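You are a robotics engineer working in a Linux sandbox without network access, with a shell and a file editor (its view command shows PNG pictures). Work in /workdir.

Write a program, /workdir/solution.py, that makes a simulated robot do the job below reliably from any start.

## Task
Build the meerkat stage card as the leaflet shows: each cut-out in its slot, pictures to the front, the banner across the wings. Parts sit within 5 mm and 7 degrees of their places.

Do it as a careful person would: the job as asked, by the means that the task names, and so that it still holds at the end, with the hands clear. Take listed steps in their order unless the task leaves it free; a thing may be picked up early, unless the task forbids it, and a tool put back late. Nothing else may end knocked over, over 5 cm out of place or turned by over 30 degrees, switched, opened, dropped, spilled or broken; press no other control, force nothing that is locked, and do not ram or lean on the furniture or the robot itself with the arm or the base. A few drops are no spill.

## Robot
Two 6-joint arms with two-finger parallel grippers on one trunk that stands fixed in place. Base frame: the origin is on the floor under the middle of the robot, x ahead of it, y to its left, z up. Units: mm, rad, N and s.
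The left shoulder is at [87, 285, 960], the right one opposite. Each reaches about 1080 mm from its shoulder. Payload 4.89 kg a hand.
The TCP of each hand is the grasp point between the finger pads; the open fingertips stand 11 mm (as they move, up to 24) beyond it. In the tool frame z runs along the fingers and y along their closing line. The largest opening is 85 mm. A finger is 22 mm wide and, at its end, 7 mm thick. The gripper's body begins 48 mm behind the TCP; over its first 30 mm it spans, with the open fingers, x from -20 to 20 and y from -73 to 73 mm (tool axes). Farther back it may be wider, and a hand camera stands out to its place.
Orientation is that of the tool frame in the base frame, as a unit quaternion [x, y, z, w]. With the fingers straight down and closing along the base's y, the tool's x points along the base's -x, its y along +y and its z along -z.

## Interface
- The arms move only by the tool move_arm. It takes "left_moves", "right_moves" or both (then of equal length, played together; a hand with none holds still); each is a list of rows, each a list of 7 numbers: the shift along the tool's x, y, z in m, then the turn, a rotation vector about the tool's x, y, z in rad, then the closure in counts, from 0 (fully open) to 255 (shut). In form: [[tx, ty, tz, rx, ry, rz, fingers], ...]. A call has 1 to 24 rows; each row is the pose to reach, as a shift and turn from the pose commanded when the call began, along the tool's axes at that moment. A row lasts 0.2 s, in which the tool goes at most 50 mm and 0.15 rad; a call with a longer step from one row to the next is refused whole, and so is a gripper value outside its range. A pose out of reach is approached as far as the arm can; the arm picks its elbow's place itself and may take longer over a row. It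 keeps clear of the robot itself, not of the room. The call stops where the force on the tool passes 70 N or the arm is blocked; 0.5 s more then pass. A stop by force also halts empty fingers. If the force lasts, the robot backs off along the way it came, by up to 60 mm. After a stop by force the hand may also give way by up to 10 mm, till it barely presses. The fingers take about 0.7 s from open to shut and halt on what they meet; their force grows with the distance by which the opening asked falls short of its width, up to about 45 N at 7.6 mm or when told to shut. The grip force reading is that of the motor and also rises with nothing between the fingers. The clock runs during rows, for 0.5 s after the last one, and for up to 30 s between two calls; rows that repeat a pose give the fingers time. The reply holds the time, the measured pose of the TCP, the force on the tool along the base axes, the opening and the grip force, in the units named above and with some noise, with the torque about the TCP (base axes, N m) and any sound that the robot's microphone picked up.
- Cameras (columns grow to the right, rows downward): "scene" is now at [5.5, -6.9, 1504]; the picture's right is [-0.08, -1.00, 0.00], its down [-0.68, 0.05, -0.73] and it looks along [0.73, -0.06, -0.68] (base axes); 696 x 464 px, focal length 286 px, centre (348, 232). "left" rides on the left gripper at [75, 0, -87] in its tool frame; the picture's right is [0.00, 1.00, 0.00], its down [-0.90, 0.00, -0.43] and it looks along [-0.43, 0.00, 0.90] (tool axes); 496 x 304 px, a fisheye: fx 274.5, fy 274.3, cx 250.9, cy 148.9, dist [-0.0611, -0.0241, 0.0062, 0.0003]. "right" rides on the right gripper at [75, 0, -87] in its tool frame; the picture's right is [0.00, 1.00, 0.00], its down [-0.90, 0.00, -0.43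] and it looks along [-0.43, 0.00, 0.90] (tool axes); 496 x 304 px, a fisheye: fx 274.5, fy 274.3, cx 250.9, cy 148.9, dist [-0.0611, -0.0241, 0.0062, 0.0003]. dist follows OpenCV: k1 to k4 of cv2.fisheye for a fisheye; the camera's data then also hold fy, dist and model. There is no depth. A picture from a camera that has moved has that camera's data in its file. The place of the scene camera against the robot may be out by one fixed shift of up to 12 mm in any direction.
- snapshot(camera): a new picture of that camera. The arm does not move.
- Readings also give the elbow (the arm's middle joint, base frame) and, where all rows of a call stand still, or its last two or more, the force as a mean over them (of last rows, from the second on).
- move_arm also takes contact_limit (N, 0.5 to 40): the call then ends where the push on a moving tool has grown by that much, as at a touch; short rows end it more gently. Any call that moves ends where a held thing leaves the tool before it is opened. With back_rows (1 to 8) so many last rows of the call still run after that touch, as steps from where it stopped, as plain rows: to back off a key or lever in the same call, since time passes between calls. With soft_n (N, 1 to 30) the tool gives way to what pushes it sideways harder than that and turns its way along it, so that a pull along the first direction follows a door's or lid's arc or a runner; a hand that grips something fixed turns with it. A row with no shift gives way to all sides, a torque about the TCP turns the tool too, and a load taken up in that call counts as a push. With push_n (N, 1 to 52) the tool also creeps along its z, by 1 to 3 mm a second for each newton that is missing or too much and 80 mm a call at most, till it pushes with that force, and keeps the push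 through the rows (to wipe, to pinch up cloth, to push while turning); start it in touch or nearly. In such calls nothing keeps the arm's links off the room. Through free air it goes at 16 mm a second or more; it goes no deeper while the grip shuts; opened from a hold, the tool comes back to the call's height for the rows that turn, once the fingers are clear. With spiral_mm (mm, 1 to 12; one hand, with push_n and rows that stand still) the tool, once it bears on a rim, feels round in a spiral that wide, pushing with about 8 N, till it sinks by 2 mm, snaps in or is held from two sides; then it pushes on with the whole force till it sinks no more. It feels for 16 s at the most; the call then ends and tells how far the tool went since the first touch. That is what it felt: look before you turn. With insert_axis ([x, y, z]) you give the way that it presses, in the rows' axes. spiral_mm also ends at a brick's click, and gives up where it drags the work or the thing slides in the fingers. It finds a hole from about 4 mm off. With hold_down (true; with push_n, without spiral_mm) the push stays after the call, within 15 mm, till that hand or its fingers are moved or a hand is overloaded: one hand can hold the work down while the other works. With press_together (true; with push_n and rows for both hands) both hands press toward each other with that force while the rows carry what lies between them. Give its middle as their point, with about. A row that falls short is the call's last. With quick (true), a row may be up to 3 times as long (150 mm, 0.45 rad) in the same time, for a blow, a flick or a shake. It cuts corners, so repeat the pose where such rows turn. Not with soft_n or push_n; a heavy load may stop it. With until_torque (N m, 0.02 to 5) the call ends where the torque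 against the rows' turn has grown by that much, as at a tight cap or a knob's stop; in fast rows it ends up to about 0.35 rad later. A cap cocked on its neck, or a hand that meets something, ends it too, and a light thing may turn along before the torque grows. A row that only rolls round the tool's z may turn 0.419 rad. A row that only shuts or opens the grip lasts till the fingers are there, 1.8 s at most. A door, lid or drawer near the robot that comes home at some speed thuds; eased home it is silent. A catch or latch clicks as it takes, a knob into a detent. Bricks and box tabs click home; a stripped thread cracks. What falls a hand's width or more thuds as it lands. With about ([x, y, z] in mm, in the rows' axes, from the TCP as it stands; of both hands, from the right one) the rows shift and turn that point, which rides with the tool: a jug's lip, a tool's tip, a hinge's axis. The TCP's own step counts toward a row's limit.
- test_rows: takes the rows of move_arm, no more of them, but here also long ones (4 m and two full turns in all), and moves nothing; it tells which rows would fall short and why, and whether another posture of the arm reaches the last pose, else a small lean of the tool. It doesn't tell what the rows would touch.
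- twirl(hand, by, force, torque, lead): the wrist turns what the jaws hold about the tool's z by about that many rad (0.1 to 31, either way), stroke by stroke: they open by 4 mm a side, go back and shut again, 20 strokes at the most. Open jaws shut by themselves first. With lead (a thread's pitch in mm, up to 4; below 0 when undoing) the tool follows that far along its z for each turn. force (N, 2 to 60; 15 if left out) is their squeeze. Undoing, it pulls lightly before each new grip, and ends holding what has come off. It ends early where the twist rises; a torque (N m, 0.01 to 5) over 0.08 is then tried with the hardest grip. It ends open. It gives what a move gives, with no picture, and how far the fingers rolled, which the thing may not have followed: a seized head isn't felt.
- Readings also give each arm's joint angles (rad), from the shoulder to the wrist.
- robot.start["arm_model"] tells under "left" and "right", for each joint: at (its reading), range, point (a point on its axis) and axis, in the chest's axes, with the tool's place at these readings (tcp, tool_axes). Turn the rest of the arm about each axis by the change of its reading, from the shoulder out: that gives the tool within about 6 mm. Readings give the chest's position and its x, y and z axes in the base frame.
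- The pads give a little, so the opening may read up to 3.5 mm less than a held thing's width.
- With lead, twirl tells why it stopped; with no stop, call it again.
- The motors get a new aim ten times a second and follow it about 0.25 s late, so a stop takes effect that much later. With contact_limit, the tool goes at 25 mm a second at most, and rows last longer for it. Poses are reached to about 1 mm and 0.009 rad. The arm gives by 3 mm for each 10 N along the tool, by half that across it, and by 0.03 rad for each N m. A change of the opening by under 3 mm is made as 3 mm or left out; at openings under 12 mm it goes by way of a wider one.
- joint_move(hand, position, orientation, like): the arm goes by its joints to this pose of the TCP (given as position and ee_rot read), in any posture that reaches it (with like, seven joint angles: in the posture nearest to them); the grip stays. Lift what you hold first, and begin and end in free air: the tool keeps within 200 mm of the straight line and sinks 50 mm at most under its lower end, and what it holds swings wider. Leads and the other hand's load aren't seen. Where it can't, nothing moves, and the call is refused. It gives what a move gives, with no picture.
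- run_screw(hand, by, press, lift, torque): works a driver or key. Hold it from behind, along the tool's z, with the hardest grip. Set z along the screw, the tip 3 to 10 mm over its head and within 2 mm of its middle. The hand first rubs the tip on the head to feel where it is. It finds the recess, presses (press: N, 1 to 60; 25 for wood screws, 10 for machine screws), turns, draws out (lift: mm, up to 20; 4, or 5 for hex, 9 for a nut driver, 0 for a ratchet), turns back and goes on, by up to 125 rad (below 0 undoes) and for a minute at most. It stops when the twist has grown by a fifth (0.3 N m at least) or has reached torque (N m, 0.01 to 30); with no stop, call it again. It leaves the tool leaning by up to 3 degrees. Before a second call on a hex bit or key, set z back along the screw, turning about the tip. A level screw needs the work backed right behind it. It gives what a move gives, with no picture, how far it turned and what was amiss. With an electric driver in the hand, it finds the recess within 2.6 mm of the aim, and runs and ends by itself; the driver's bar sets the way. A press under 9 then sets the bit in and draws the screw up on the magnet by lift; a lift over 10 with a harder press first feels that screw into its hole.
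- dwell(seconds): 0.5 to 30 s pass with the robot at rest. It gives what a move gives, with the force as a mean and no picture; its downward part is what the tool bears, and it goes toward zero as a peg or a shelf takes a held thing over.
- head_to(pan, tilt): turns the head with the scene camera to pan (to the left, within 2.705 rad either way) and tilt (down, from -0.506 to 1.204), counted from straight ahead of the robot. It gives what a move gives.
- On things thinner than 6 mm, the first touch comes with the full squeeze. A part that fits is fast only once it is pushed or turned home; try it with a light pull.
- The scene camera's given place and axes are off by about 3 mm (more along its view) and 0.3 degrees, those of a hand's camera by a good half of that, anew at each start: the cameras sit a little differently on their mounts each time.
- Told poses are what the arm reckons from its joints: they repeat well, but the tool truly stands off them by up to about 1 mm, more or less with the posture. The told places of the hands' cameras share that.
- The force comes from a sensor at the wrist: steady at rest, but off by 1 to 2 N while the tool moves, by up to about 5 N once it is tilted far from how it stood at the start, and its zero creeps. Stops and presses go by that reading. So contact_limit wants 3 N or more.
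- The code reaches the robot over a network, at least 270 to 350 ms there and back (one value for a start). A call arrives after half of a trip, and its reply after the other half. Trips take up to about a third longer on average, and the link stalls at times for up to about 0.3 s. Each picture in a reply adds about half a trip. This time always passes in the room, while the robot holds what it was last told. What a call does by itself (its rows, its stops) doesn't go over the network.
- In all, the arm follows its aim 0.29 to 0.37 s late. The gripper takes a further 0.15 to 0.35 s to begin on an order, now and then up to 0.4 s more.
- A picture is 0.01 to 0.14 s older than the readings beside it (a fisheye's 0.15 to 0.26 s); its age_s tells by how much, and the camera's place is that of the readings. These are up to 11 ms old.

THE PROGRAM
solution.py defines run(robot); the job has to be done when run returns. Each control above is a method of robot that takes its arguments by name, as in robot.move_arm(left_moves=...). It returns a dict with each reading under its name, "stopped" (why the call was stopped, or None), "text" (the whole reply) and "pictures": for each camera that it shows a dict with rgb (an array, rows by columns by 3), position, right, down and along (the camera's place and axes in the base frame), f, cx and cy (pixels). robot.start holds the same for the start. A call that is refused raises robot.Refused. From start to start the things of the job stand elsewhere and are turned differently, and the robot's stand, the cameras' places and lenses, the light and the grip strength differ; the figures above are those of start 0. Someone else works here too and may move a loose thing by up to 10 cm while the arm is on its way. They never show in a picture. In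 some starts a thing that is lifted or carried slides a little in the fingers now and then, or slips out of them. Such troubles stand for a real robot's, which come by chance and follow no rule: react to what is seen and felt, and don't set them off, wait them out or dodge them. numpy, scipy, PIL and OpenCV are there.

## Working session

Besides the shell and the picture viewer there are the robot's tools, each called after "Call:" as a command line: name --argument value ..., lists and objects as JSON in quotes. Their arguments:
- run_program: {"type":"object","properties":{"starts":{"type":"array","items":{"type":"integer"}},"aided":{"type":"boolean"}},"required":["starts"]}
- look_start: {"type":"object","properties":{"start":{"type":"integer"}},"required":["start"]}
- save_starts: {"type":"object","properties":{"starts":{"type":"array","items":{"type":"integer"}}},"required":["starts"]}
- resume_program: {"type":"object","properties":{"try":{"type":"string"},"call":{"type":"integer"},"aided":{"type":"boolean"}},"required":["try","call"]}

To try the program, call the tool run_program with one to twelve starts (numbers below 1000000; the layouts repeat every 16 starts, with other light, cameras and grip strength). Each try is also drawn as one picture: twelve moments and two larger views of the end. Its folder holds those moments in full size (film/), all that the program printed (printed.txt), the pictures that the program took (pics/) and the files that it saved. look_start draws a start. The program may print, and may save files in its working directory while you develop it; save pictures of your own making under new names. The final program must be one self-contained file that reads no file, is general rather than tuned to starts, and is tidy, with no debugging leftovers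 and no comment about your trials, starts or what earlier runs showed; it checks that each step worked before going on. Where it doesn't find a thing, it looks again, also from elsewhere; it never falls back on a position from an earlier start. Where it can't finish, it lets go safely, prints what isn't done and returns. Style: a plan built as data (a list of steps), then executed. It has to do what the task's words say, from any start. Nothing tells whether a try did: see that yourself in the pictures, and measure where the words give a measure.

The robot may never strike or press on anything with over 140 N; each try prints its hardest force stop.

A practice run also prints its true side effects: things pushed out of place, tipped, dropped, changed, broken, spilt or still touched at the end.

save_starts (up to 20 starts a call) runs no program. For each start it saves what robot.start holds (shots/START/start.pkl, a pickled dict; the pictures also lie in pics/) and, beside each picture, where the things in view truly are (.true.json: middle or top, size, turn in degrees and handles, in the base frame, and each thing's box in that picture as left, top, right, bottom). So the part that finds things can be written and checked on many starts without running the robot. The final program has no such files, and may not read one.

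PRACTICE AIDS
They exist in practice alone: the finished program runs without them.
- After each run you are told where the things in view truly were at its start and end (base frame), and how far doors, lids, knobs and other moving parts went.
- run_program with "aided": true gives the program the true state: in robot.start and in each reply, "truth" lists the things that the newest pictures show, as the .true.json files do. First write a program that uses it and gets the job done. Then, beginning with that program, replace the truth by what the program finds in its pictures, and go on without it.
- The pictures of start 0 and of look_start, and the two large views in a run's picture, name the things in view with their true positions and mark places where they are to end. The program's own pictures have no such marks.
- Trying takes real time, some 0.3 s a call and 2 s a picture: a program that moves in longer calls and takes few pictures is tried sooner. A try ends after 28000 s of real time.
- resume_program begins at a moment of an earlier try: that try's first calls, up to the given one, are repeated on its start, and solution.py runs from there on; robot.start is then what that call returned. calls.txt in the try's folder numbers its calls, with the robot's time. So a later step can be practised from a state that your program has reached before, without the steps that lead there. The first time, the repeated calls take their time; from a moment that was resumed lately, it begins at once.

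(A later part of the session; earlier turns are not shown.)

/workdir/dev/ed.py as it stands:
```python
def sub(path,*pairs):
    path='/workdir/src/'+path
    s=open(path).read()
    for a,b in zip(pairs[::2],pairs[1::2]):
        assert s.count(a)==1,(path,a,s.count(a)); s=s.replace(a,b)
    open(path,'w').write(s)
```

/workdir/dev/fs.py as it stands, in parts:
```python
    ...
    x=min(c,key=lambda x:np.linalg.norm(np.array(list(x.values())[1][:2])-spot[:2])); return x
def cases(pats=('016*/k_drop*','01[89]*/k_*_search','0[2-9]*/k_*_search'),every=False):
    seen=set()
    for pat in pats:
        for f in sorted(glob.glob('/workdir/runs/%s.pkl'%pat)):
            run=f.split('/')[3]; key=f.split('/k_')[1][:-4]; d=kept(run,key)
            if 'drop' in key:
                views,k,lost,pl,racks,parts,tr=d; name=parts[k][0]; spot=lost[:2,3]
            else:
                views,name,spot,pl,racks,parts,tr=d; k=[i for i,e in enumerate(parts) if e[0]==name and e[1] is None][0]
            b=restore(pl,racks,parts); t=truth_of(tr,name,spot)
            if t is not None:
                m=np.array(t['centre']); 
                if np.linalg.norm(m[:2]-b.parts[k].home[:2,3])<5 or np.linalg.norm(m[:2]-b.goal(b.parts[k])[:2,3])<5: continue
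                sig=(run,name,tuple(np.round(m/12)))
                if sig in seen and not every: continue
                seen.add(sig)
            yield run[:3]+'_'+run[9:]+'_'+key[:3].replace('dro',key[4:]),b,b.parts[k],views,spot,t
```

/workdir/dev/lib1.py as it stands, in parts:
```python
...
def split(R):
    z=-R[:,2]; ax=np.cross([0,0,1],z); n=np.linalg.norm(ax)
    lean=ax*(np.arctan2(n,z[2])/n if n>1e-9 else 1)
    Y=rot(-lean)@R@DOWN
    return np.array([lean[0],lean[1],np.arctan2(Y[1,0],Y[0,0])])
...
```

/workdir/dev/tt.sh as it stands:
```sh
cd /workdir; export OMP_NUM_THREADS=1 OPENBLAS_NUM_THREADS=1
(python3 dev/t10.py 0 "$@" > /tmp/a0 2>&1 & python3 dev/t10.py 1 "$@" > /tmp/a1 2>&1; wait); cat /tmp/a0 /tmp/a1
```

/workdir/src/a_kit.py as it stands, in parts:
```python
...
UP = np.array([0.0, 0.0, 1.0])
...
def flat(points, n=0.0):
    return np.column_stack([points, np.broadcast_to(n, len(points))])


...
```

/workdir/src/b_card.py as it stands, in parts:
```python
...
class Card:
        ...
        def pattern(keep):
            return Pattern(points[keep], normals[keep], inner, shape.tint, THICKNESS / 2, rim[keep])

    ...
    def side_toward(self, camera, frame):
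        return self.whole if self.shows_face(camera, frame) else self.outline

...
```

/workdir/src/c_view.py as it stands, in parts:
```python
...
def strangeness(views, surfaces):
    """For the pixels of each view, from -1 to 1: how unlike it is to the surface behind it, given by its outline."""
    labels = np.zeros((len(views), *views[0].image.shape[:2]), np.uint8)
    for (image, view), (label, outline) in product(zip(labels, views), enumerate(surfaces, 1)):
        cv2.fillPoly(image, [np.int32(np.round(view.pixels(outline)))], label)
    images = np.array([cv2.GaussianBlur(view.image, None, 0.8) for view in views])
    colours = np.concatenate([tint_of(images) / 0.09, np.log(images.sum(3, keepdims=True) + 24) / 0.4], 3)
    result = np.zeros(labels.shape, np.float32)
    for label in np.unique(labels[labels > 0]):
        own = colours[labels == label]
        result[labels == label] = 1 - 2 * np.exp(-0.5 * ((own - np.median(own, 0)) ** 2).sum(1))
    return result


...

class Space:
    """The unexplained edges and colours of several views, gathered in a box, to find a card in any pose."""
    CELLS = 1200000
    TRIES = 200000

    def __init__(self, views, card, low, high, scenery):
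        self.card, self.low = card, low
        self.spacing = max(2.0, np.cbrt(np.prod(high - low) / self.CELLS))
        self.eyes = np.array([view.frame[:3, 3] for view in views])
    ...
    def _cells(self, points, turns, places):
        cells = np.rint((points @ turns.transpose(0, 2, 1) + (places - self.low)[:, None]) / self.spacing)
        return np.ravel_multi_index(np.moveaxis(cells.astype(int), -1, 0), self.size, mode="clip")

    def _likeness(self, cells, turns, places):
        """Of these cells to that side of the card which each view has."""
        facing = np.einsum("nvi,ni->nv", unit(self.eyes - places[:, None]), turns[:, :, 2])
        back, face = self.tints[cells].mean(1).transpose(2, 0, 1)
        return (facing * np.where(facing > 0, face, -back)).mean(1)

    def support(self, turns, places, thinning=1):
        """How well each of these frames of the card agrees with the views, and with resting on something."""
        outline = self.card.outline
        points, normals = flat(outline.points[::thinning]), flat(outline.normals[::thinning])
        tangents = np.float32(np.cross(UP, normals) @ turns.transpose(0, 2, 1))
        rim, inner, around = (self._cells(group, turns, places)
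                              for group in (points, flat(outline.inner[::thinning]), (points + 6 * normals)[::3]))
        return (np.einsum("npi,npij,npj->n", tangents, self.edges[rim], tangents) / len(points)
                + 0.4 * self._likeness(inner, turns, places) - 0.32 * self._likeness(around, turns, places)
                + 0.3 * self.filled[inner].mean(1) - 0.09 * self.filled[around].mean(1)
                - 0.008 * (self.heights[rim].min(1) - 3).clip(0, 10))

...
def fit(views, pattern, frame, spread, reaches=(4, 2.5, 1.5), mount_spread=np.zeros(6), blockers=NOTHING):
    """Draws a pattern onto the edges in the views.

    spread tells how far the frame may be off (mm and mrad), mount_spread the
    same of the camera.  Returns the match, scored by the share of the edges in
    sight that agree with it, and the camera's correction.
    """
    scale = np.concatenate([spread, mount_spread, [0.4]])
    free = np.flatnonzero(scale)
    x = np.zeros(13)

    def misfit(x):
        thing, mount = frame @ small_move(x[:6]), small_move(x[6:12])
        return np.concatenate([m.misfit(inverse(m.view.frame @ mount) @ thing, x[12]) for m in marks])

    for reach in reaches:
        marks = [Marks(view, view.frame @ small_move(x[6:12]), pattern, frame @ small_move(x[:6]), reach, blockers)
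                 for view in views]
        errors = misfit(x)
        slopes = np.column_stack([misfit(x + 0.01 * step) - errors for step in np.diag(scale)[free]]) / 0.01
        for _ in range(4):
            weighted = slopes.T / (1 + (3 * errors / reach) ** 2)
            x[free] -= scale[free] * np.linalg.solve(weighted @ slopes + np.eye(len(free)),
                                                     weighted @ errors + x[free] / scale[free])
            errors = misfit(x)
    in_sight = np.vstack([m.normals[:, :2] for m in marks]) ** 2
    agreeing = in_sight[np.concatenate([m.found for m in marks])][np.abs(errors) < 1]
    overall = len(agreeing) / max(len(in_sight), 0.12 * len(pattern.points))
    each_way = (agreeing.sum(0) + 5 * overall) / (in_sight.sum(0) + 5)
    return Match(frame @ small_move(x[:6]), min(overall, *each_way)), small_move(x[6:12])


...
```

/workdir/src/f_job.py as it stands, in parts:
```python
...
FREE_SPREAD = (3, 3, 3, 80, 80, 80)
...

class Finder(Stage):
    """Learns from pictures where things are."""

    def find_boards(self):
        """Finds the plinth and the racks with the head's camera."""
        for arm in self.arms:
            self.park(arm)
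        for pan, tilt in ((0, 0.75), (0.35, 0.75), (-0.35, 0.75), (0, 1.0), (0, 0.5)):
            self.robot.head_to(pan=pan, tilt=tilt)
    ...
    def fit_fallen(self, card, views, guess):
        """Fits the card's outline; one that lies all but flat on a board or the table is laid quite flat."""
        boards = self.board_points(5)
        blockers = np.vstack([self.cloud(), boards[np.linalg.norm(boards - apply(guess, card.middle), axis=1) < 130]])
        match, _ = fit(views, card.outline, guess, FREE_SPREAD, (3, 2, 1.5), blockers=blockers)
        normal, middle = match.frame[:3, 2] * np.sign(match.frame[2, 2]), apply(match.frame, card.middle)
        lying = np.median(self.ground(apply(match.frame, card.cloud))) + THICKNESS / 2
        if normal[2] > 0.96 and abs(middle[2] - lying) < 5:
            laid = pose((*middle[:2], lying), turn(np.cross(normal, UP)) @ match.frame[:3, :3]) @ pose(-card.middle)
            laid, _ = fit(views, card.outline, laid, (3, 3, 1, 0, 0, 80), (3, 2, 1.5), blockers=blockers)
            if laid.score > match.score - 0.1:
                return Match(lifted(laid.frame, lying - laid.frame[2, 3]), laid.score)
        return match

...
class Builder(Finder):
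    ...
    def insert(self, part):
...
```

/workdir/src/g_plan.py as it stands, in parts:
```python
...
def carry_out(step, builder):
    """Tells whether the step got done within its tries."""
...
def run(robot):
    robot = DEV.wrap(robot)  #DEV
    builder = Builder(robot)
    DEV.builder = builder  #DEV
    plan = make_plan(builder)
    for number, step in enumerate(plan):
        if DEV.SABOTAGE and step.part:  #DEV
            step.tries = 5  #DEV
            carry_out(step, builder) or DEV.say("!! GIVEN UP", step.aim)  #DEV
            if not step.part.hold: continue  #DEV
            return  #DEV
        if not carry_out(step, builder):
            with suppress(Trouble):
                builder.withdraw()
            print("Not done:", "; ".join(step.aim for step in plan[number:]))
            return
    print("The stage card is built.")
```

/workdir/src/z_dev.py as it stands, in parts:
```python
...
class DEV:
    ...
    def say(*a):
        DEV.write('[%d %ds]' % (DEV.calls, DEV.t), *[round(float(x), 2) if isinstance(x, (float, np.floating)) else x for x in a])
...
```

```bash
cd /workdir && python3 dev/res.py 022_start80 | cut -c1-1100 | head -6; python3 dev/res.py 022_start84 | cut -c1-700 | head -3; python3 dev/res.py 022_start86 | cut -c1-600;  python3 dev/res.py 022_start89 | cut -c1-600; grep -B14 "107 N" runs/022_start80/dev.txt | cut -c1-200 | head -18
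```

```text
# 022_start80 [989 2321s 
  tree: <157 take r -10> **163 sabotage tree **165 T:tree slipped out of the fingers (0.93 -1 1 3) <179 take r -10> (0.73 -1 -1 -9) v0 (0.8 1 0 5)
  trotting : <194 take r -40> **200 sabotage trotting meerkat **202 T:trotting meerkat slipped out of the fingers (0.32 8 13 206) (0.56 -27 22 -266) **216 guess 0.32 0.53 [761 199 780] [-0.98 0.17 -0.13] **228 guess 0.36 0.55 [762 201 781] [-0.99 0.14 -0.06] **228 true [[[763, 178, 781], 90, 91]] (0.28 8 6 304) (0.49 -5 18 -239) **240 guess 0.37 -0.38 [565 383 741 ] [ 0. 0. -1.] (0.34 -9 25 -264) **252 guess 0.09 0.24 [681 359 759 ] [ 0. -0. 1.] **252 rescue width 3.0 fingers [-0.09 -0.66 -0.75] tips [ 3.34 19 0. ] <252 take l 40> <258 pass r -40> (0.44 -18 -16 -20) (0.45 33 -10 -170) **269 T:right hand missed the trotting meerkat (0.45 -16 13 -235) (0.42 -16 12 -207) (0.22 -13 -1 -134) (0.21 -12 2 -59) **278 T:trotting meerkat can't be made out in the fingers <279 pass r -40> (0.4 -13 2 -30) (0.37 10 -2 952) **288 T:right hand missed the trotting meerkat <289 pass r -40> (0.44 1 0 -154) (0.31 -53 -42 -401) **305 GIVEN UP set up the trotting meerkat
  meerkat p: <305 take l 0> **311 T:left arm did not get through: stopped in row 8 (left hand): the force on the tool passed its limit at 107 N (the readi **312 T:left arm did not get through: it fell short **316 plinth again 0.24 [ 2.63 -120 0.95 -0.86 0.09 2.06] **316 T:plinth is not in sight **320 plinth again 0.22 [ 3.33 -120 0.97 -0.78 -0.59 4.06] **320 T:plinth is not in sight **324 plinth again 0.25 [ 2.69 -120 0.89 -0.69 0.08 1.25] **324 T:plinth is not in sight **329 GIVEN UP set up the meerkat pup
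  standing : <329 take l 0> **337 plinth again 0.96 [ 23 -87 0.02 -0.56 0.64 -124] (0.9 -0 -0 -21) **338 T:left hand has no free way (0.79 -0 -0 20) v12 v12 v12 v12 v12 v12 v12 v12 v12 v12 v12 v12 v12 v12 v12 v12 v12 v12 v12 v12 v12 v12 v12 v11 **392 T:standing meerkat doesn't go into its slot (0.96 7 1 90) v14 v14 v13 v13 v13 v13 v13 v13 v13 v13 v13 v14 v14 v13 v13 v13 v13 v13 v13 v13 v13 v13 v13 v13 (0.93 4 0 80) v13 v13 v13 v13 v13 v13 v13 v13 v13 v13 v13 v13 v13 v13 v13 v13 v13 v13 v13 v13 v13 v13 v13 v13 (0.32 4 -5 251) **519 guess 0.34 0.62 [587 -15 783] [0.01 1. 0.01] **531 guess 0.33 0.61 [587 -15 783] [0.01 1. 0.02] **531 true [[[588, -17, 785], -97, 0]] (0.3 -2 -4 196) **543 guess 0.41 0.65 [586 -15 783] [0.01 1. 0.02] **555 guess 0.35 0.64 [587 -15 783] [0.02 1. 0.02] **555 true [[[588, -17, 785], -97, 0]] **555 rescue width 3.0 fingers [-0.02 -0.01 -1. ] tips [ 1. 62 0. ] <555 take l 0> (0.85 2 1 -18) v12 v12 v12 v12 v12 v12 v12 v12 v12 v12 v12 v12 v12 v12 v12 v12 v12 v12 v12 v12 v13 v12 v12 v12 **614 T:standing meerkat doesn't go into its slot **619 GIVEN UP set up the s
  boulder: <619 take l 0> (0.8 -1 -0 7) v16 v16 v16 v16 v16 v16 v16 v16 v16 v16 v16 v16 v16 v16 v16 v16 v16 v16 v16 v16 v16 v16 v16 v16 **677 T:boulder doesn't go into its slot (0.61 -0 10 -162) (0.68 1 -8 24) (0.52 2 -8 -204) (0.49 6 -23 374) (0.54 4 -5 -25) (0.35 -13 32 103) **691 T:boulder doesn't stay over its slot (0.63 -5 6 66) (0.98 -2 5 277) (0.98 -0 -0 13) v16 v16 v16 v16 v16 v16 v16 v16 v16 v16 v16 v16 v16 v16 v16 v16 v16 v16 v16 v15 v11 v10 v5 v0 (0.68 -0 2 113) **751 T:boulder doesn't stand in its place (0.49 -2 3 9) (0.85 1 1 70)
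# 022_start84 [1677 4900s 
  sky: <51 take l 40> **57 sabotage sky **59 T:left arm did not get through: it fell short (0.29 -33 -16 -43) (0.9 -68 -14 -46) **63 T:left hand has no free way <64 pass r -70> (0.18 36 -1 30) (0.29 16 -3 14) **82 guess 0.52 0.56 [724 175 812] [-0.27 0.96 0.03] **94 guess 0.51 0.55 [724 175 812] [-0.27 0.96 0.03] **94 true [[[726, 175, 813], -91, 16]] **94 rescue width 3.0 fingers [-0.02 0.27 -0.96] tips [ 16 100 0. ] <94 take r 0> <100 pass l 60> **100 T:right hand has no free way **104 GIVEN UP set up the sky
  high dune: <120 take r -30> **131 plinth again 0.53 [ 0.1 -0.36 -0.13 -0. 0.48 0.7 ] (0.92 1 1 -11) v10 v1 **137 plinth again 0.53 [ 0.09 -0.3 -0.15 0.29 0.51 0.62] (0.76 1 0 -1)
# 022_start86 [521 1424s 
  sun: <66 take l 30> **71 sabotage sun **73 T:sun slipped out of the fingers (0.14 -13 -11 127) (0.26 2 -2 62) **87 guess 0.37 0.78 [863 56 770] [-0.94 0.33 0.1 ] **99 guess 0.55 0.77 [863 56 769] [-0.94 0.34 0.08] **99 true [[[864, 56, 771], -90, 72]] **99 rescue width 3.0 fingers [-0.07 -0.5 -0.87] tips [ 3.4 52 0. ] <99 take l 100> <104 pass r 0> (0.9 -3 0 -28) (0.88 2 1 3) v14 v0 (1.0 -0 -0 3)
  termite m: <159 take r -40> **164 sabotage termite mound **166 T:termite mound slipped out of the fingers (0.38 -17 2 89) (0.36 4 -5 -61) **180 guess 0.52 0.87 [830 -5.58 789] [0.03 0.82 0.58] **194 guess 0.51 0.82 [830 -5.45 789] [0.02 0.82 0.58] **194 true [[[831, -6.0, 789], -84, 34]] **194 rescue width 42 fingers [ 0.44 0.02 -0.9 ] tips [-0.25 10 -0.94] <194 take l 0> <201 pass r 0> (0.92 -0 -1 2) <203 pass r 0> (0.86 -0 1 -1) (0.81 -0 -0 1) v14 v0 (0.45 -0 -1 -7)
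  tree: <224 take r 0> **229 sabotage tree **231 T:tree slipped out of the fingers (0.54 -44 12 -171) **245 guess 0.49 0.57 [ 854 -247 805 ] [-0.02 1. -0. ] **257 guess 0.47 0.61 [ 853 -247 805] [-0.04 1. 0. ] **257 true [[[854, -248, 807], -90, 0]] **257 rescue width 3.0 fingers [-0. 0.04 -1. ] tips [ 1.29 70 0. ] <257 take r 0> (0.81 1 1 30) v1 (0.81 1 0 3)
  trotting : <271 take r -40> **277 sabotage trotting meerkat **279 T:trotting meerkat slipped out of the fingers (0.22 14 17 -25) (0.21 5 -17 217) **293 guess 0.39 0.68 [770 93 777] [-0.99 0.13 0.06] **305 guess 0.43 0.68 [770 93 777] [-0.99 0.14 0.06] **305 true [[[771, 93, 777], -89, 81]] **305 rescue width 3.0 fingers [-0.08 0.37 -0.93] tips [-1.59 21 0. ] <305 take l 60> <310 pass r -40> (0.91 -1 1 3) (0.86 1 0 6) v15 v1 (0.85 0 0 -1)
  wing: <429 take l 0> **435 sabotage wing **437 T:wing slipped out of the fingers (0.04 3 2 -147) (0.15 -18 -13 198) **451 guess 0.61 0.92 [757 92 759 ] [-0. -0. 1.] **463 guess 0.7 0.92 [757 92 759 ] [-0. -0. 1.] **463 true [[[757, 92, 759], -34, 90], [[860, -400, 811], -90, 0]] **463 rescue width 38 fingers [ 0. -0. -1.] tips [ 0. 50 -0.26] <463 take r 180> <470 pass l 0> (0.65 1 2 0) (0.96 -1 0 -1) v0 (0.68 0 0 2) <490 take r 0> (1.0 -1 -1 -2) v0 (0.76 0 -0 5)
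# 022_start89 [516 1345s 
  high dune: <80 take r -40> <87 pass l 50> **87 sabotage high dune **89 T:high dune slipped out of the fingers (0.22 -22 -1 39) **103 guess 0.48 0.82 [ 819 -317 776] [-0.17 0.35 -0.92] **115 guess 0.46 0.77 [ 818 -317 776] [-0.17 0.33 -0.93] **115 true [[[819, -317, 775], -69, 67]] **115 rescue width 66 fingers [-0.37 0.02 -0.93] tips [-16 19 7.27] <115 take r 180> <121 pass l 30> (0.9 0 1 -1) (1.0 1 -0 7) v-0 (0.83 0 0 0)
  trotting : <201 take l 60> **208 sabotage trotting meerkat **210 T:trotting meerkat slipped out of the fingers (0.91 -1 1 -11) <224 take l 60> (0.82 0 -0 15) v-0 (0.84 -0 0 -5)
  boulder: <268 take l 0> **273 sabotage boulder **275 T:boulder slipped out of the fingers (0.11 8 1 -9) (0.48 -10 -2 118) **289 guess 0.7 0.87 [779 211 759 ] [0. 0. 1.] **301 guess 0.74 0.89 [779 211 759 ] [0. 0. 1.] **301 true [[[780, 212, 759], -91, 90]] **301 rescue width 35 fingers [ 0. -0. -1.] tips [-0.36 4.52 0.08] <301 take l 180> <307 pass r 0> (0.77 1 -3 -100) (0.96 -1 2 69) v0 (0.71 -1 0 -3)
  grass: <342 take l 10> **347 sabotage grass **349 T:grass slipped out of the fingers (0.16 6 -0 20) (0.29 -3 -1 -107) **363 guess 0.55 0.8 [790 217 759 ] [-0. 0. 1.] **375 guess 0.56 0.82 [790 217 759 ] [-0. 0. 1.] **375 true [[[791, 217, 759], -90, 90], [[855, -225, 762], -90, 0]] **375 rescue width 42 fingers [ 0. 0. -1.] tips [ 0. 2.09 -0.98] <375 take l 180> <381 pass r 0> (0.63 -0 -2 -7) (0.96 0 2 -17) v14 v14 v14 v14 v14 v0 (0.86 0 1 8) <410 take r 0> (0.94 0 -0 28) v8 v0 (0.83 0 -0 24)
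  wing: <425 take l 0> (0.96 1 -1 7) v-0 (0.64 -0 -0 0) <441 take r 0> **447 sabotage wing **449 T:wing slipped out of the fingers (0.05 -16 1 213) (0.16 16 -18 -75) **463 guess 0.45 0.92 [784 -96 760] [-0.04 0. -1. ] **475 guess 0.67 0.93 [784 -96 760] [-0.04 -0. -1. ] **475 true [[[805, 110, 811], 0.0, 0], [[785, -96, 759], -166, 90]] **475 rescue width 40 fingers [ 0.04 0.01 -1. ] tips [ 0. 34 0.61] <475 take r 180> <481 pass l -10> (0.91 -0 0 -16) (0.82 0 1 -6) v0 (0.82 0 -2 18)
      mv r 8 [695.3 -80.  923.1] err [ 0.6  0.2 -0.3  2.6 -1.  -0.7] f [0.7 4.2 0.6] gap 12.8  
[300 785s] TROUBLE the right hand missed the trotting meerkat
      mv r 23 [ 560.1 -449.8 1049.8] err [ 0.2  0.2 -0.2  0.   0.   0. ] f [ 0.3  1.2 -0.1] gap 12.8  
      mv l 10 [674.2  -1.1 859.3] err [ -0.3  -1.    0.3 -11.3  -8.5  -3.9] f [ 1.3  1.5 -4.8] gap 3.2  
      mv l 24 [674.   -0.4 831.1] err [-0.5 -0.3 62.1 -5.7  0.   4.6] f [ 0.1  1.2 -2.8] gap 3.2 {'contact_limit': 4} stopped in row 9 (left hand): the force on the tool changed by as much as was aske
      mv l 1 [673.6  -0.5 831.3] err [-0.4 -0.1  0.2 -4.2  1.4 -9.9] f [-2.4  0.6  0.9] gap 32.4  
      mv l 5 [674.4  -0.7 858.8] err [-0.1 -0.6 -0.2  0.   2.8 -5.3] f [-0.3  0.6 -0.6] gap 32.8  
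[305 800s] !! GIVEN UP set up the trotting meerkat
[305 800s] == take meerkat pup left lean 0 tips [-4.  14.2] cam 1.0 merit 0.65
      mv l 1 [674.4  -0.6 858.7] err [ 0.   0.1 -0.1  0.   0.   0. ] f [-0.3  0.8 -0.6] gap 12.8  
      mv l 9 [694.9 218.1 827.7] err [-0.2  0.6  1.4  2.9 -0.9  1.3] f [-0.2  0.4 -0.2] gap 12.8  
      mv l 9 [695.3 217.7 796.4] err [ 0.2  0.2  0.1  2.9 -0.9  1.3] f [-0.3  1.1  0.1] gap 12.8 {'contact_limit': 8} 
      mv l 1 [695.3 217.7 796.4] err [0. 0. 0. 0. 0. 0.] f [-0.4  0.9  0.2] gap 2.9  
      mv l 7 [695.1 218.  826.2] err [-0.2  0.3 -0.2  0.   0.   0. ] f [-0.8  0.5 -0.7] gap 2.9  
      mv l 10 [773.   21.  834.5] err [-12.6  62.9   8.3 -22.4 -28.   42.3] f [ 0.2  0.  -1.1] gap 2.9  stopped in row 8 (left hand): the force on the tool passed its limit at 107 N (the reading
[311 815s] TROUBLE the left arm did not get through: stopped in row 8 (left hand): the force on the tool passed its limit at 107 N (the readings are from after the stop); the commanded pose is now the
```

```bash
cd /workdir && ls runs/022_start80/film runs/022_start80/pics | head -20; grep -n "^ *31[0-9]\|^ *30[5-9]" runs/022_start80/calls.txt | cut -c1-120 | head -12; grep -A22 '\[51 .*== take' runs/022_start84/dev.txt | cut -c1-190; grep -A16 '\[94 .*== take' runs/022_start84/dev.txt | cut -c1-190
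```

```text
runs/022_start80/film:
00_0s.png
01_48s.png
02_127s.png
03_203s.png
04_319s.png
05_617s.png
06_769s.png
07_1054s.png
08_1311s.png
09_1613s.png
10_2211s.png
11_2331s.png

runs/022_start80/pics:
000_left.json
000_left.png
000_right.json
000_right.png
000_scene.json
305:305 794.2 s move_arm
306:306 797.0 s move_arm
307:307 798.7 s move_arm
308:308 800.8 s move_arm
309:309 802.5 s move_arm
310:310 805.4 s move_arm
311:311 808.2 s move_arm
312:312 810.1 s move_arm
313:313 812.7 s move_arm
314:314 815.1 s move_arm
315:315 817.1 s move_arm
316:316 819.2 s move_arm
[51 116s] == take sky left lean 40 tips [ 0.5 97.6] cam 1.0 merit -2.54
      mv r 11 [ 560.3 -451.  1049.7] err [ 0.4 -0.9 -0.4  4.   2.   2. ] f [-0.2  0.6 -0.4] gap 85.3  
      mv l 1 [ 560.3  450.3 1050.2] err [ 0.   0.  -0.1  0.   2.   0. ] f [-0.1  0.7  0.3] gap 12.4  
      mv l 20 [964.7 340.  903.4] err [ 0.  -0.3 -0.6 -2.4 -2.6 -0.6] f [0.3 0.7 0.7] gap 12.4  
      mv l 8 [964.2 339.7 874.2] err [-0.5 -0.6  0.2  3.4  3.2 -1.2] f [-0.3  1.3  0.4] gap 12.4 {'contact_limit': 8} 
      mv l 1 [964.3 339.7 874.3] err [0.1 0.  0.1 0.  0.  0. ] f [0.1 1.  0.5] gap 3.1  
      mv l 7 [963.9 339.9 904.7] err [-0.4  0.2  0.4  0.   0.   0. ] f [ 1.3  0.8 -0.3] gap 3.1  
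[57 136s] !! sabotage sky
      mv l 10 [956.9 202.8 904.8] err [  9.  137.1   0.6  -0.4   4.8  -3.5] f [1.1 0.3 1.2] gap 3.1  
[59 140s] TROUBLE the left arm did not get through: it fell short
      mv l 6 [947.8  65.7 903.8] err [-0.1  0.  -0.4 -1.7 -2.8 -3.7] f [0.5 0.8 1. ] gap 3.1  
      mv r 20 [885.   49.6 853.5] err [ 1.2 -1.1 -0.2 -1.1 -2.9 -2.6] f [-1.   1.  -0.7] gap 85.3  
[62 148s] plinth 0.72 [ 0.94  0.14  0.26 -0.63  0.22  3.32]
[63 148s] plinth 0.92 [-1.05  0.4   0.12 -0.35 -0.2  -2.66]
[63 148s] card sky 0.41 0.29 [-32.97 -15.93  -0.02  -0.    -0.   -42.73]
[63 148s] card sky 0.81 0.9 [-68.39 -14.18   0.1   -0.    -0.   -46.35]
[63 148s] TROUBLE the left hand has no free way
      mv r 20 [ 559.9 -450.3 1051.1] err [ 0.  -0.2  1.   4.  -2.   2. ] f [0.  0.1 0.2] gap 85.3  
[64 155s] == pass sky right lean -70 tips [73.2 99.6] cam -1.0 merit -4.17
[64 155s] TROUBLE the left hand has no free way
[64 155s] == pass sky right lean -70 tips [73.2 99.6] cam -1.0 merit -4.17
[64 155s] TROUBLE the left hand has no free way
      mv l 14 [725.5  48.4 938.4] err [ 0.5 -0.9  0.5 -1.4 -1.4  7.3] f [-0.2  1.6 -1. ] gap 2.7  
[94 243s] == take sky right lean 0 tips [ 16.4 100.2] cam 1.0 merit 1.89
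      mv l 13 [ 560.5  450.3 1050.8] err [ 0.6  0.4  0.7 -2.   6.   0. ] f [0.3 0.6 0.2] gap 85.3  
      mv r 1 [ 560.2 -449.5 1051.1] err [ 0.3  0.8  0.  -2.  -0.   2. ] f [-0.3 -0.2 -0.2] gap 12.8  
      mv r 20 [728.1 126.8 924.2] err [ 0.8 -0.4  0.1  0.7 -1.9  2.3] f [-0.1  0.1 -0.3] gap 12.8  
      mv r 12 [726.1 139.5 880.6] err [-0.1  0.2 -0.2  0.7 -1.9  2.3] f [-0.3  0.2 -0.1] gap 12.8 {'contact_limit': 8} 
      mv r 1 [726.1 139.4 880.5] err [ 0.  -0.1 -0.1 -0.1  1.2 -8.4] f [-0.4  0.  -0.1] gap 2.7  
      mv r 11 [726.  139.5 930.6] err [-0.1  0.1 -0.   0.   0.   0. ] f [-0.6  0.3 -1. ] gap 2.7  
[100 279s] == pass sky left lean 60 tips [-21.4 106.5] cam 1.0 merit -2.63
[100 279s] TROUBLE the right hand has no free way
      mv r 5 [725.2  48.4 947.3] err [ 0.2 -0.8  0.9  0.   2.8  5.8] f [-0.4  0.  -0.6] gap 2.7  
      mv r 24 [725.6  49.2 883.9] err [ 0.6 -0.  27.5  0.   2.8 -4.1] f [-0.3 -0.5  0.5] gap 2.7 {'contact_limit': 4} stopped in row 18 (right hand): the force on the tool changed by as much
      mv r 1 [725.5  49.2 883.9] err [-0.1  0.   0.   0.   0.   0. ] f [-0.4  0.   0.4] gap 32.8  
      mv r 9 [724.9  49.3 946.4] err [-0.1  0.1 -0.   0.   2.8 -4.1] f [-0.3 -0.3 -0.2] gap 32.8  
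[104 293s] !! GIVEN UP set up the sky
[104 293s] == take sun left lean 40 tips [13.1 79.5] cam 1.0 merit -0.95
      mv r 18 [ 562.4 -451.  1050.1] err [ 2.5 -0.9 -0.   2.  -6.   8. ] f [-0.2 -0.2  0.1] gap 32.8  
      mv l 1 [ 560.7  450.  1050.8] err [ 0.2 -0.3  0.   0.   0.   0. ] f [-0.5  0.1  0.5] gap 12.8  
```

View /workdir/runs/022_start80/film.png

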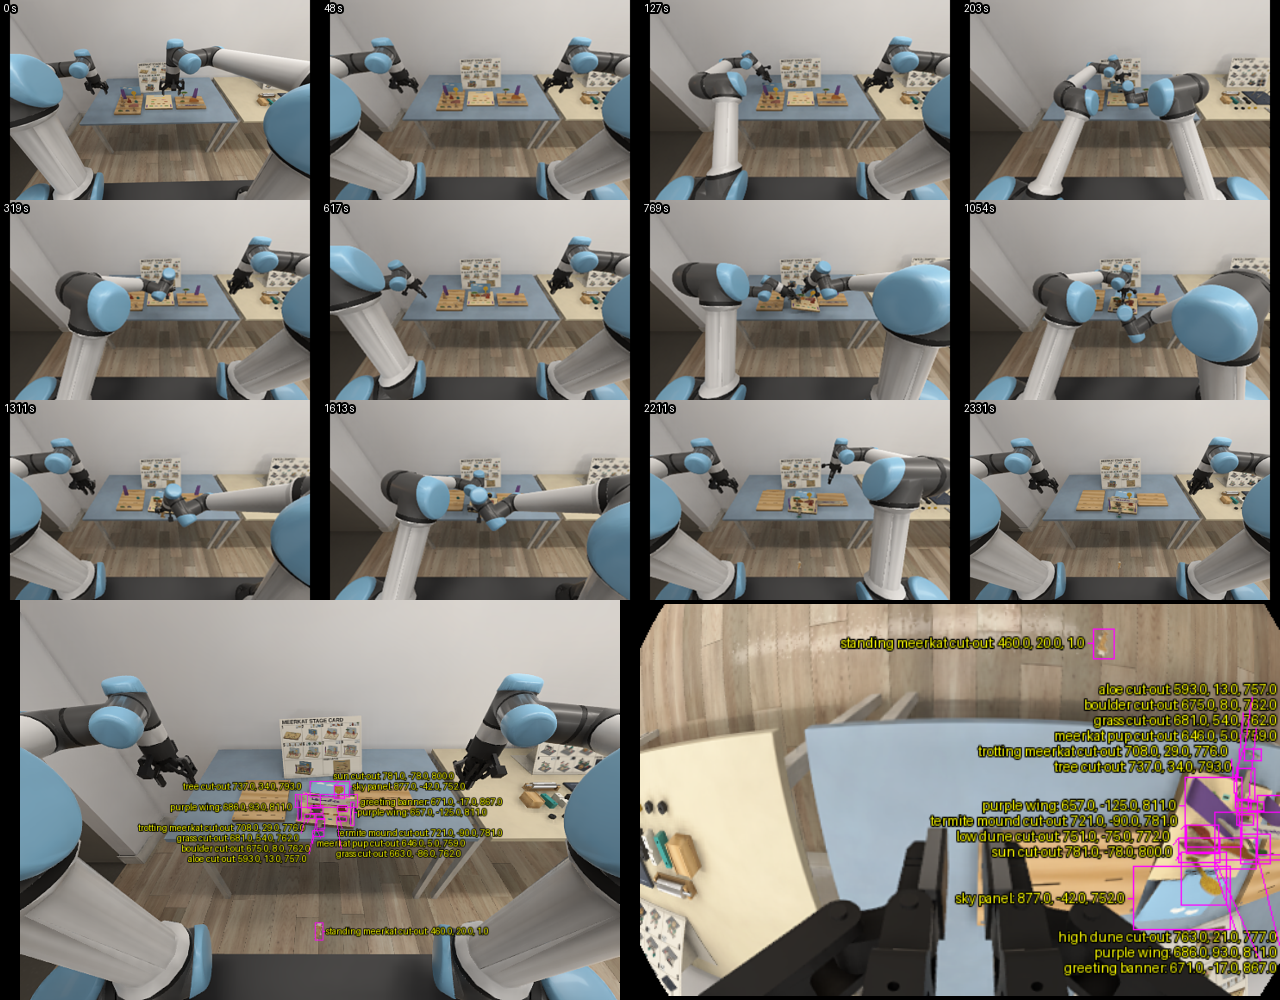

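```bash
cd /workdir && sed -n '/\[252 .*== take/,/\[279 /p' runs/022_start80/dev.txt | cut -c1-170; ls runs/022_start80/pics/*.png | awk -F/ '{printf "%s ",$4}' | cut -c1-1900 | tr ' ' '\n' | sed -n '88,112p' | tr '\n' ' '; grep -c snapshot runs/022_start80/calls.txt; awk '$1>=250 && $1<=305 && /snapshot/' runs/022_start80/calls.txt | tr '\n' ';'
```

```text
[252 637s] == take trotting meerkat left lean 40 tips [ 3.3 19. ] cam 1.0 merit 1.17
      mv l 1 [691.6 353.5 915.6] err [0.  0.1 0.  0.  0.  0. ] f [-0.6  0.1  0.1] gap 13.1  
      mv l 24 [762.8 256.5 836.2] err [ 0.2  0.2 -0.   0.5  2.3  2.4] f [-1.   2.9 -1.5] gap 13.1  
      mv l 4 [768.2 248.1 829.6] err [-0.3 -0.1 -0.   5.1 -0.1  4.5] f [-0.5  2.9 -1.5] gap 13.1  
      mv l 11 [763.8 218.3 796. ] err [-0.5 -0.2 -0.1  0.4  1.5 -3.5] f [-0.5  3.  -1.4] gap 13.1 {'contact_limit': 8} 
      mv l 1 [763.8 218.4 796. ] err [0.  0.1 0.  0.  0.  0. ] f [-0.5  3.1 -1.6] gap 2.9  
      mv l 8 [763.7 218.3 826.4] err [-0.1 -0.1 -0.5  0.   0.   0. ] f [-0.8  3.1 -2.5] gap 2.9  
[258 667s] == pass trotting meerkat right lean -40 tips [12.2 40.8] cam -1.0 merit -3.36
      mv l 24 [700.1  36.7 880.3] err [ 0.3  0.5  1.7 -4.  -6.  -0.8] f [-0.6  2.9 -2. ] gap 2.9  
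      mv l 4 [694.2  21.5 882.5] err [-0.3  0.5 -0.5  2.3  6.8  2.1] f [-0.7  2.5 -1.7] gap 2.9  
      mv r 1 [ 560.  -449.9 1050. ] err [ 0.1  0.1 -0.1  0.  -0.  -2. ] f [0.7 0.5 0. ] gap 85.1  
      mv r 16 [612.9  10.1 979.8] err [-1.   0.7  1.6  6.8  5.5 -2.3] f [-0.4 -0.3 -0.5] gap 85.1  
[263 682s] card trotting meerkat 0.19 0.44 [-18.17 -15.7    0.02   0.    -0.   -19.63]
[263 682s] card trotting meerkat 0.26 0.45 [  32.7    -9.9     0.01    0.     -0.   -169.91]
      mv r 1 [612.9   9.9 979.8] err [ 0.  -0.2  0.   0.   0.   0. ] f [-0.3 -0.3 -0.6] gap 13.1  
      mv r 22 [695.7 -95.8 917.7] err [ 1.1 -0.8  0.1 -5.  -0.4  0.9] f [0.4 3.  1.3] gap 13.1  
      mv r 12 [694.5 -60.4 889.4] err [0.1 0.2 0.8 3.2 0.3 2.8] f [1.  2.2 1.7] gap 13.1 {'contact_limit': 8} 
      mv r 1 [694.5 -60.4 889.4] err [0. 0. 0. 0. 0. 0.] f [1.1 2.5 1.7] gap 0.0  
      mv r 1 [694.5 -60.4 889.4] err [0. 0. 0. 0. 0. 0.] f [1.  2.3 1.6] gap 12.8  
      mv r 8 [694.4 -94.6 917.2] err [-0.2  0.4 -0.4 -5.  -2.9 -0.3] f [0.7 2.9 0.4] gap 12.8  
[269 700s] TROUBLE the right hand missed the trotting meerkat
      mv r 21 [ 560.  -450.5 1049.1] err [ 0.1 -0.5 -0.9  0.   0.   0. ] f [0.4 0.4 0.1] gap 12.8  
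      mv l 6 [786.1 108.6 828.6] err [  0.3  -0.5   1.4 -11.4   4.6  -2.9] f [-2.9  1.5  1.2] gap 3.2  
      mv r 1 [ 559.7 -450.4 1049.2] err [-0.3  0.1  0.1  0.   0.   0. ] f [0.4 0.5 0.3] gap 85.1  
      mv r 18 [704.5  57.1 892.3] err [-0.8  0.2  1.   0.5  3.1 -1.9] f [-0.6  0.2 -1. ] gap 85.1  
[274 714s] plinth 0.98 [ 0.61 -0.29 -0.17  0.37  0.72  3.32]
[275 714s] plinth 0.91 [-0.52  0.37 -0.04  0.47  1.05 -3.52]
[275 714s] card trotting meerkat 0.36 0.45 [ -16.5    13.49    0.      0.     -0.   -235.01]
[275 714s] card trotting meerkat 0.37 0.42 [ -16.36   12.27   -0.01    0.     -0.   -206.84]
      mv l 5 [786.1  99.9 808.9] err [  0.9   3.1   4.6   2.1 -10.3   0.3] f [-3.2  9.1 11.3] gap 3.2  
[277 718s] plinth 0.94 [ 0.12  0.23  0.1   0.31 -0.24  0.3 ]
[278 718s] plinth 0.92 [-0.67  0.18 -0.07  0.48  0.98 -3.79]
[278 718s] card trotting meerkat 0.29 0.22 [ -12.54   -0.75   -0.     -0.     -0.   -133.89]
[278 718s] card trotting meerkat 0.29 0.21 [-12.1    2.4    0.    -0.    -0.   -58.99]
[278 718s] TROUBLE the trotting meerkat can't be made out in the fingers
      mv r 18 [ 561.1 -450.6 1048.8] err [ 1.2 -0.6 -1.2  6.  -4.   2. ] f [0.1 0.9 0.3] gap 85.1  
[279 724s] == pass trotting meerkat right lean -40 tips [12.2 40.8] cam -1.0 merit -3.36
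298_left.png 300_left.png 302_left.png 314_right.png 326_left.png 327_right.png 329_left.png 330_right.png 335_right.png 346_right.png 371_left.png 375_left.png 379_left.png 393_left.png 394_right.png 399_left.png 400_right.png 454_left.png 455_right.png 510_left.png 511_right.png 571_right.png 573_right.png 575_right.png 577_right.png 197
251 627.7 s snapshot;253 633.4 s snapshot;255 638.1 s snapshot;266 682.7 s snapshot;277 715.0 s snapshot;278 715.6 s snapshot;280 718.7 s snapshot;281 719.3 s snapshot;285 732.4 s snapshot;296 766.0 s snapshot;
```

```bash
cd /workdir && sed -n '/\[279 .*== pass/,/\[300 /p' runs/022_start80/dev.txt | cut -c1-170 | grep -v "mv r 1 \|plinth 0"; python3 - <<'E'
import cv2,glob,numpy as np
F=sorted(glob.glob('/workdir/runs/022_start80/pics/*.png'))
F=[f for f in F if 258<=int(f.split('/')[-1][:3])<=330]
print([f.split('/')[-1] for f in F])
im=[cv2.imread(f)[::-1,::-1] for f in F[:12]]
while len(im)%3: im.append(im[0]*0)
cv2.imwrite('/workdir/pics/a.png',np.vstack([np.hstack(im[k:k+3]) for k in range(0,len(im),3)]))
E
```

```text
[279 724s] == pass trotting meerkat right lean -40 tips [12.2 40.8] cam -1.0 merit -3.36
      mv l 6 [693.8  35.2 871.7] err [-0.7 -2.5 -6.  16.3  7.4 12.1] f [ 1.2  5.6 -6.6] gap 4.0  
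      mv r 15 [546.   -9.4 969.8] err [ 0.2  0.2 -2.2 -6.3  5.3 -0.4] f [-0.9  0.6 -1.4] gap 85.1  
[282 732s] card trotting meerkat 0.2 0.4 [-12.95   2.26   0.01  -0.     0.   -29.69]
[282 732s] card trotting meerkat 0.21 0.37 [ 10.16  -2.05  -0.    -0.    -0.   951.68]
      mv r 24 [695.9 -66.7 929.3] err [ 0.5 -0.2  0.8  2.2 -4.9  1.8] f [0.3 3.3 1.2] gap 13.1  
      mv r 12 [694.6 -29.8 902.6] err [-0.2  0.2  0.4  1.6 -4.3  0.5] f [0.6 3.1 1.4] gap 13.1 {'contact_limit': 8} 
      mv r 8 [695.2 -66.3 928.1] err [-0.2  0.2 -0.4  1.6 -4.3  0.5] f [0.8 3.5 0.8] gap 12.8  
[288 750s] TROUBLE the right hand missed the trotting meerkat
      mv r 22 [ 558.6 -449.4 1051.3] err [-1.3  0.6  1.3 -6.   0.  -2. ] f [ 0.3  0.9 -0.3] gap 12.8  
[289 756s] == pass trotting meerkat right lean -40 tips [12.2 40.8] cam -1.0 merit -3.36
      mv l 4 [695.1  32.  875.7] err [ 0.6 -0.1  0.5 -0.5  0.  -3.2] f [-0.6  5.8 -6.6] gap 4.0  
      mv r 15 [657.6 -31.2 966.6] err [-0.9  0.5  0.9  2.5 -0.5 -1.2] f [ 0.4  0.5 -0.1] gap 85.1  
[293 765s] card trotting meerkat 0.27 0.44 [   1.01    0.38    0.01   -0.      0.   -154.1 ]
[293 765s] card trotting meerkat 0.27 0.31 [ -53.02  -41.52    0.     -0.      0.   -400.54]
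      mv r 24 [695.1 -80.4 924. ] err [ 0.4 -0.2  0.6  2.6  1.4  0.7] f [0.6 4.6 1. ] gap 13.1  
      mv r 2 [693.9 -80.5 922.8] err [-0.8 -0.3 -0.6  2.6 -1.  -0.7] f [0.5 4.  1.1] gap 13.1  
      mv r 11 [694.7 -41.  901.7] err [-0.1 -0.2 -0.  -6.9  0.7  1.9] f [0.8 3.3 1.1] gap 13.1 {'contact_limit': 8} 
      mv r 8 [695.3 -80.  923.1] err [ 0.6  0.2 -0.3  2.6 -1.  -0.7] f [0.7 4.2 0.6] gap 12.8  
[300 785s] TROUBLE the right hand missed the trotting meerkat
['258_left.png', '261_left.png', '263_left.png', '265_left.png', '267_left.png', '269_left.png', '272_left.png', '274_left.png', '276_left.png', '278_left.png', '280_left.png', '283_left.png', '285_left.png', '287_left.png', '289_left.png', '291_left.png', '294_left.png', '296_left.png', '298_left.png', '300_left.png', '302_left.png', '314_right.png', '326_left.png', '327_right.png', '329_left.png', '330_right.png']
```

View /workdir/pics/a.png

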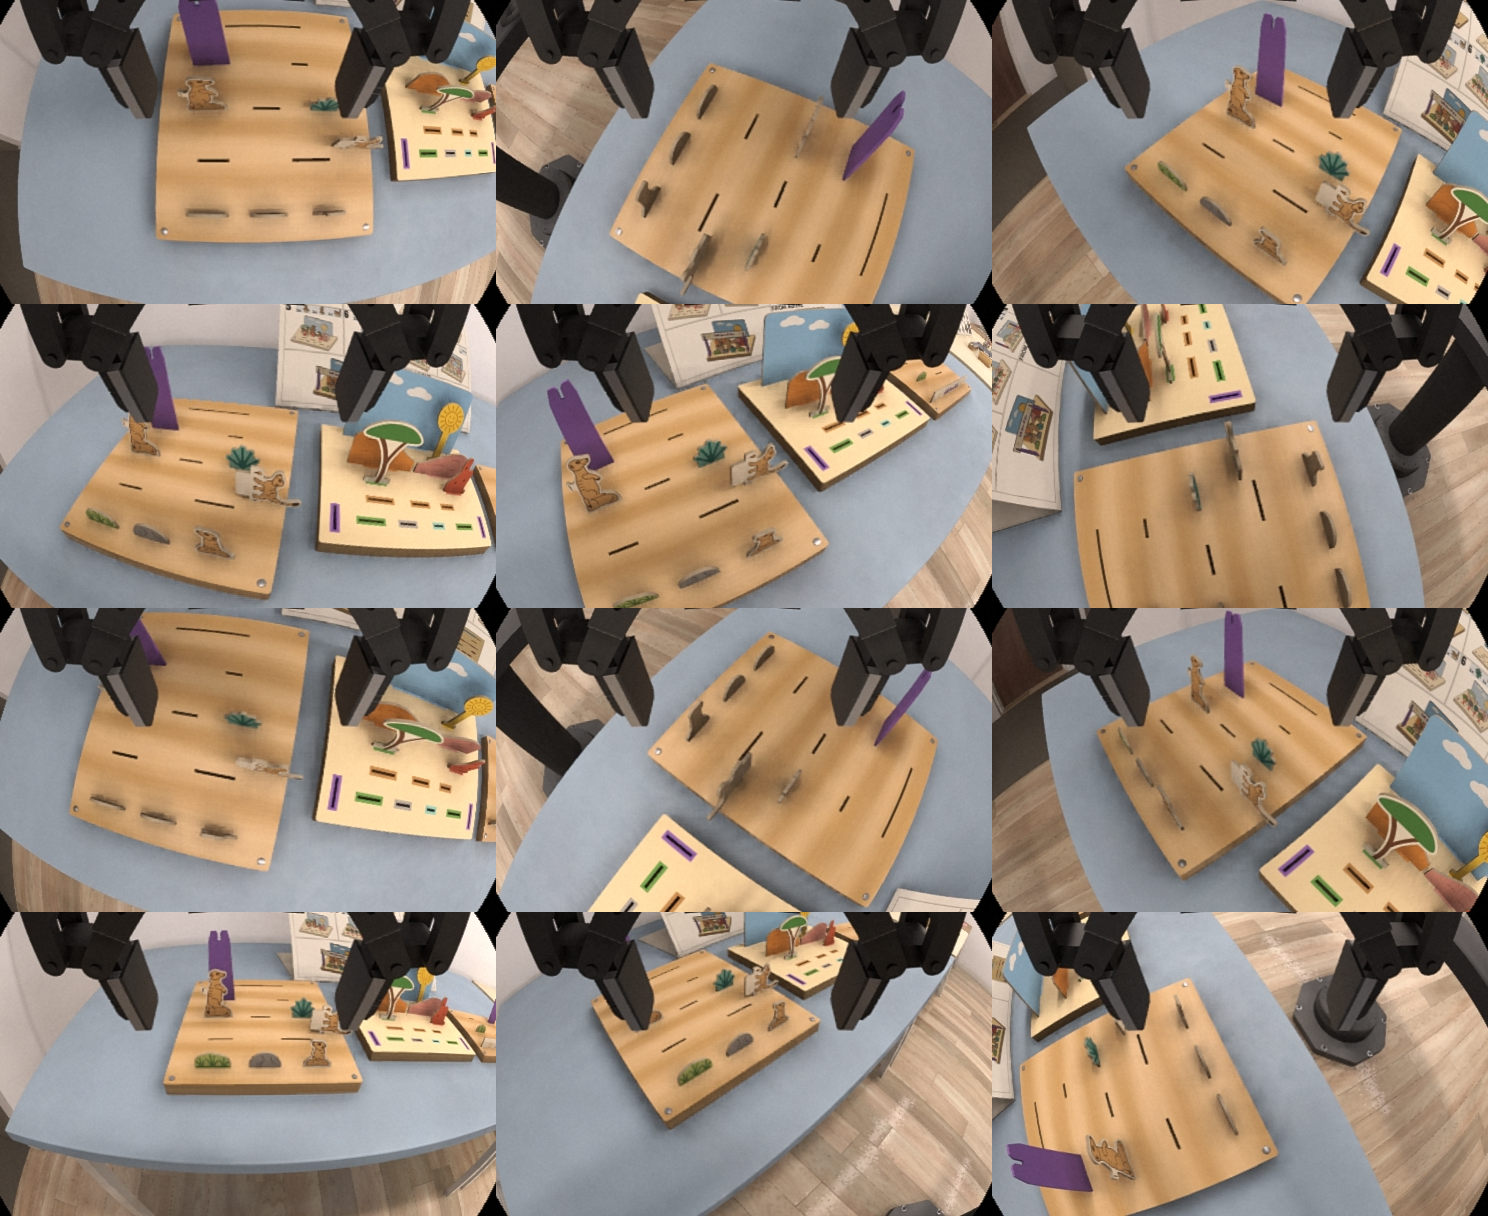

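```bash
cd /workdir && python3 - <<'E'
import sys; sys.path.insert(0,'dev')
from ed import sub
sub('c_view.py','''        outline = self.card.outline
        points, normals = flat(outline.points[::thinning]), flat(outline.normals[::thinning])
        tangents = np.float32(np.cross(UP, normals) @ turns.transpose(0, 2, 1))
        rim, inner, around = (self._cells(group, turns, places)
                              for group in (points, flat(outline.inner[::thinning]), (points + 6 * normals)[::3]))
        return (np.einsum("npi,npij,npj->n", tangents, self.edges[rim], tangents) / len(points)
                + 0.4 * self._likeness(inner, turns, places) - 0.32 * self._likeness(around, turns, places)
''','''        def along(pattern):
            cells = self._cells(flat(pattern.points[::thinning]), turns, places)
            tangents = np.float32(np.cross(UP, flat(pattern.normals[::thinning])) @ turns.transpose(0, 2, 1))
            return cells, np.einsum("npi,npij,npj->n", tangents, self.edges[cells], tangents) / cells.shape[1]

        outline = self.card.outline
        rim, edges = along(outline)
        if self.card.shape.margin:
            edges += FIGW * along(self.card.whole)[1].clip(0)
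        inner, around = (self._cells(flat(points), turns, places) for points in (
            outline.inner[::thinning], (outline.points + 6 * outline.normals)[::3 * thinning]))
        return (edges + 0.4 * self._likeness(inner, turns, places) - 0.32 * self._likeness(around, turns, places)
''','''class Space:''','''FIGW = 0.6  #DEV
class Space:''',
'''    spread tells how far''','''    The pattern may be a list, with one for each view.  spread tells how far''',
'''    x = np.zeros(13)

    def misfit(x):
        thing,''','''    patterns = pattern if isinstance(pattern, list) else [pattern] * len(views)
    x = np.zeros(13)

    def misfit(x):
        thing,''',
'''                 for view in views]
        errors = misfit(x)''','''                 for view, pattern in zip(views, patterns)]
        errors = misfit(x)''','0.12 * len(pattern.points)','0.12 * len(patterns[0].points)')
sub('f_job.py','''        match, _ = fit(views, card.outline, guess, FREE_SPREAD, (3, 2, 1.5), blockers=blockers)
''','''        sides = [card.side_toward(view.frame, guess) if card.shape.margin or ALLS else card.outline for view in views]
        match, _ = fit(views, sides, guess, FREE_SPREAD, (3, 2, 1.5), blockers=blockers)
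''','fit(views, card.outline, laid,','fit(views, sides, laid,','''class Finder(Stage):''','''ALLS = 0  #DEV
class Finder(Stage):''')
sub('g_plan.py','''        if DEV.SABOTAGE and step.part:  #DEV
            step.tries = 5  #DEV
            carry_out(step, builder) or DEV.say("!! GIVEN UP", step.aim)  #DEV
            if not step.part.hold: continue  #DEV
            return  #DEV
''','')
E
sed -i "s#'0\[2-9\]\*/k_\*_search')#'02[01]*/k_*_search','022*[69]/k_*_search','022*80/k_2[01]*_search','022*84/k_08*_search','02[3-9]*/k_*_search','0[3-9]*/k_*_search')#" dev/fs.py
for o in FIGW=0 FIGW=0.6 FIGW=1.0; do echo $o; bash dev/tt.sh meerkat tree $o; done
```

```text
FIGW=0
7 ok 38/82f 63/87f 79/81f 60/87f 27/73 23/67 36/67 11s
021_69_281 trotting BAD e3 t92(81) 0.33 0.56
021_70_189 trotting BAD e22 t77(90) 0.34 0.50
5 ok 26/67 62/81f 50/80f 48/75 31/72 11s
FIGW=0.6
7 ok 50/82f 70/87f 102/81f 84/87f 37/71 31/63 50/72 12s
7 ok 34/67 93/81f 61/81f 42/64 34/73 65/75 48/74 12s
FIGW=1.0
7 ok 58/82f 75/86f 118/81f 100/87f 45/69 36/61 59/72 12s
7 ok 39/67 113/81f 69/80f 49/66 45/68 75/75 58/74 11s
```

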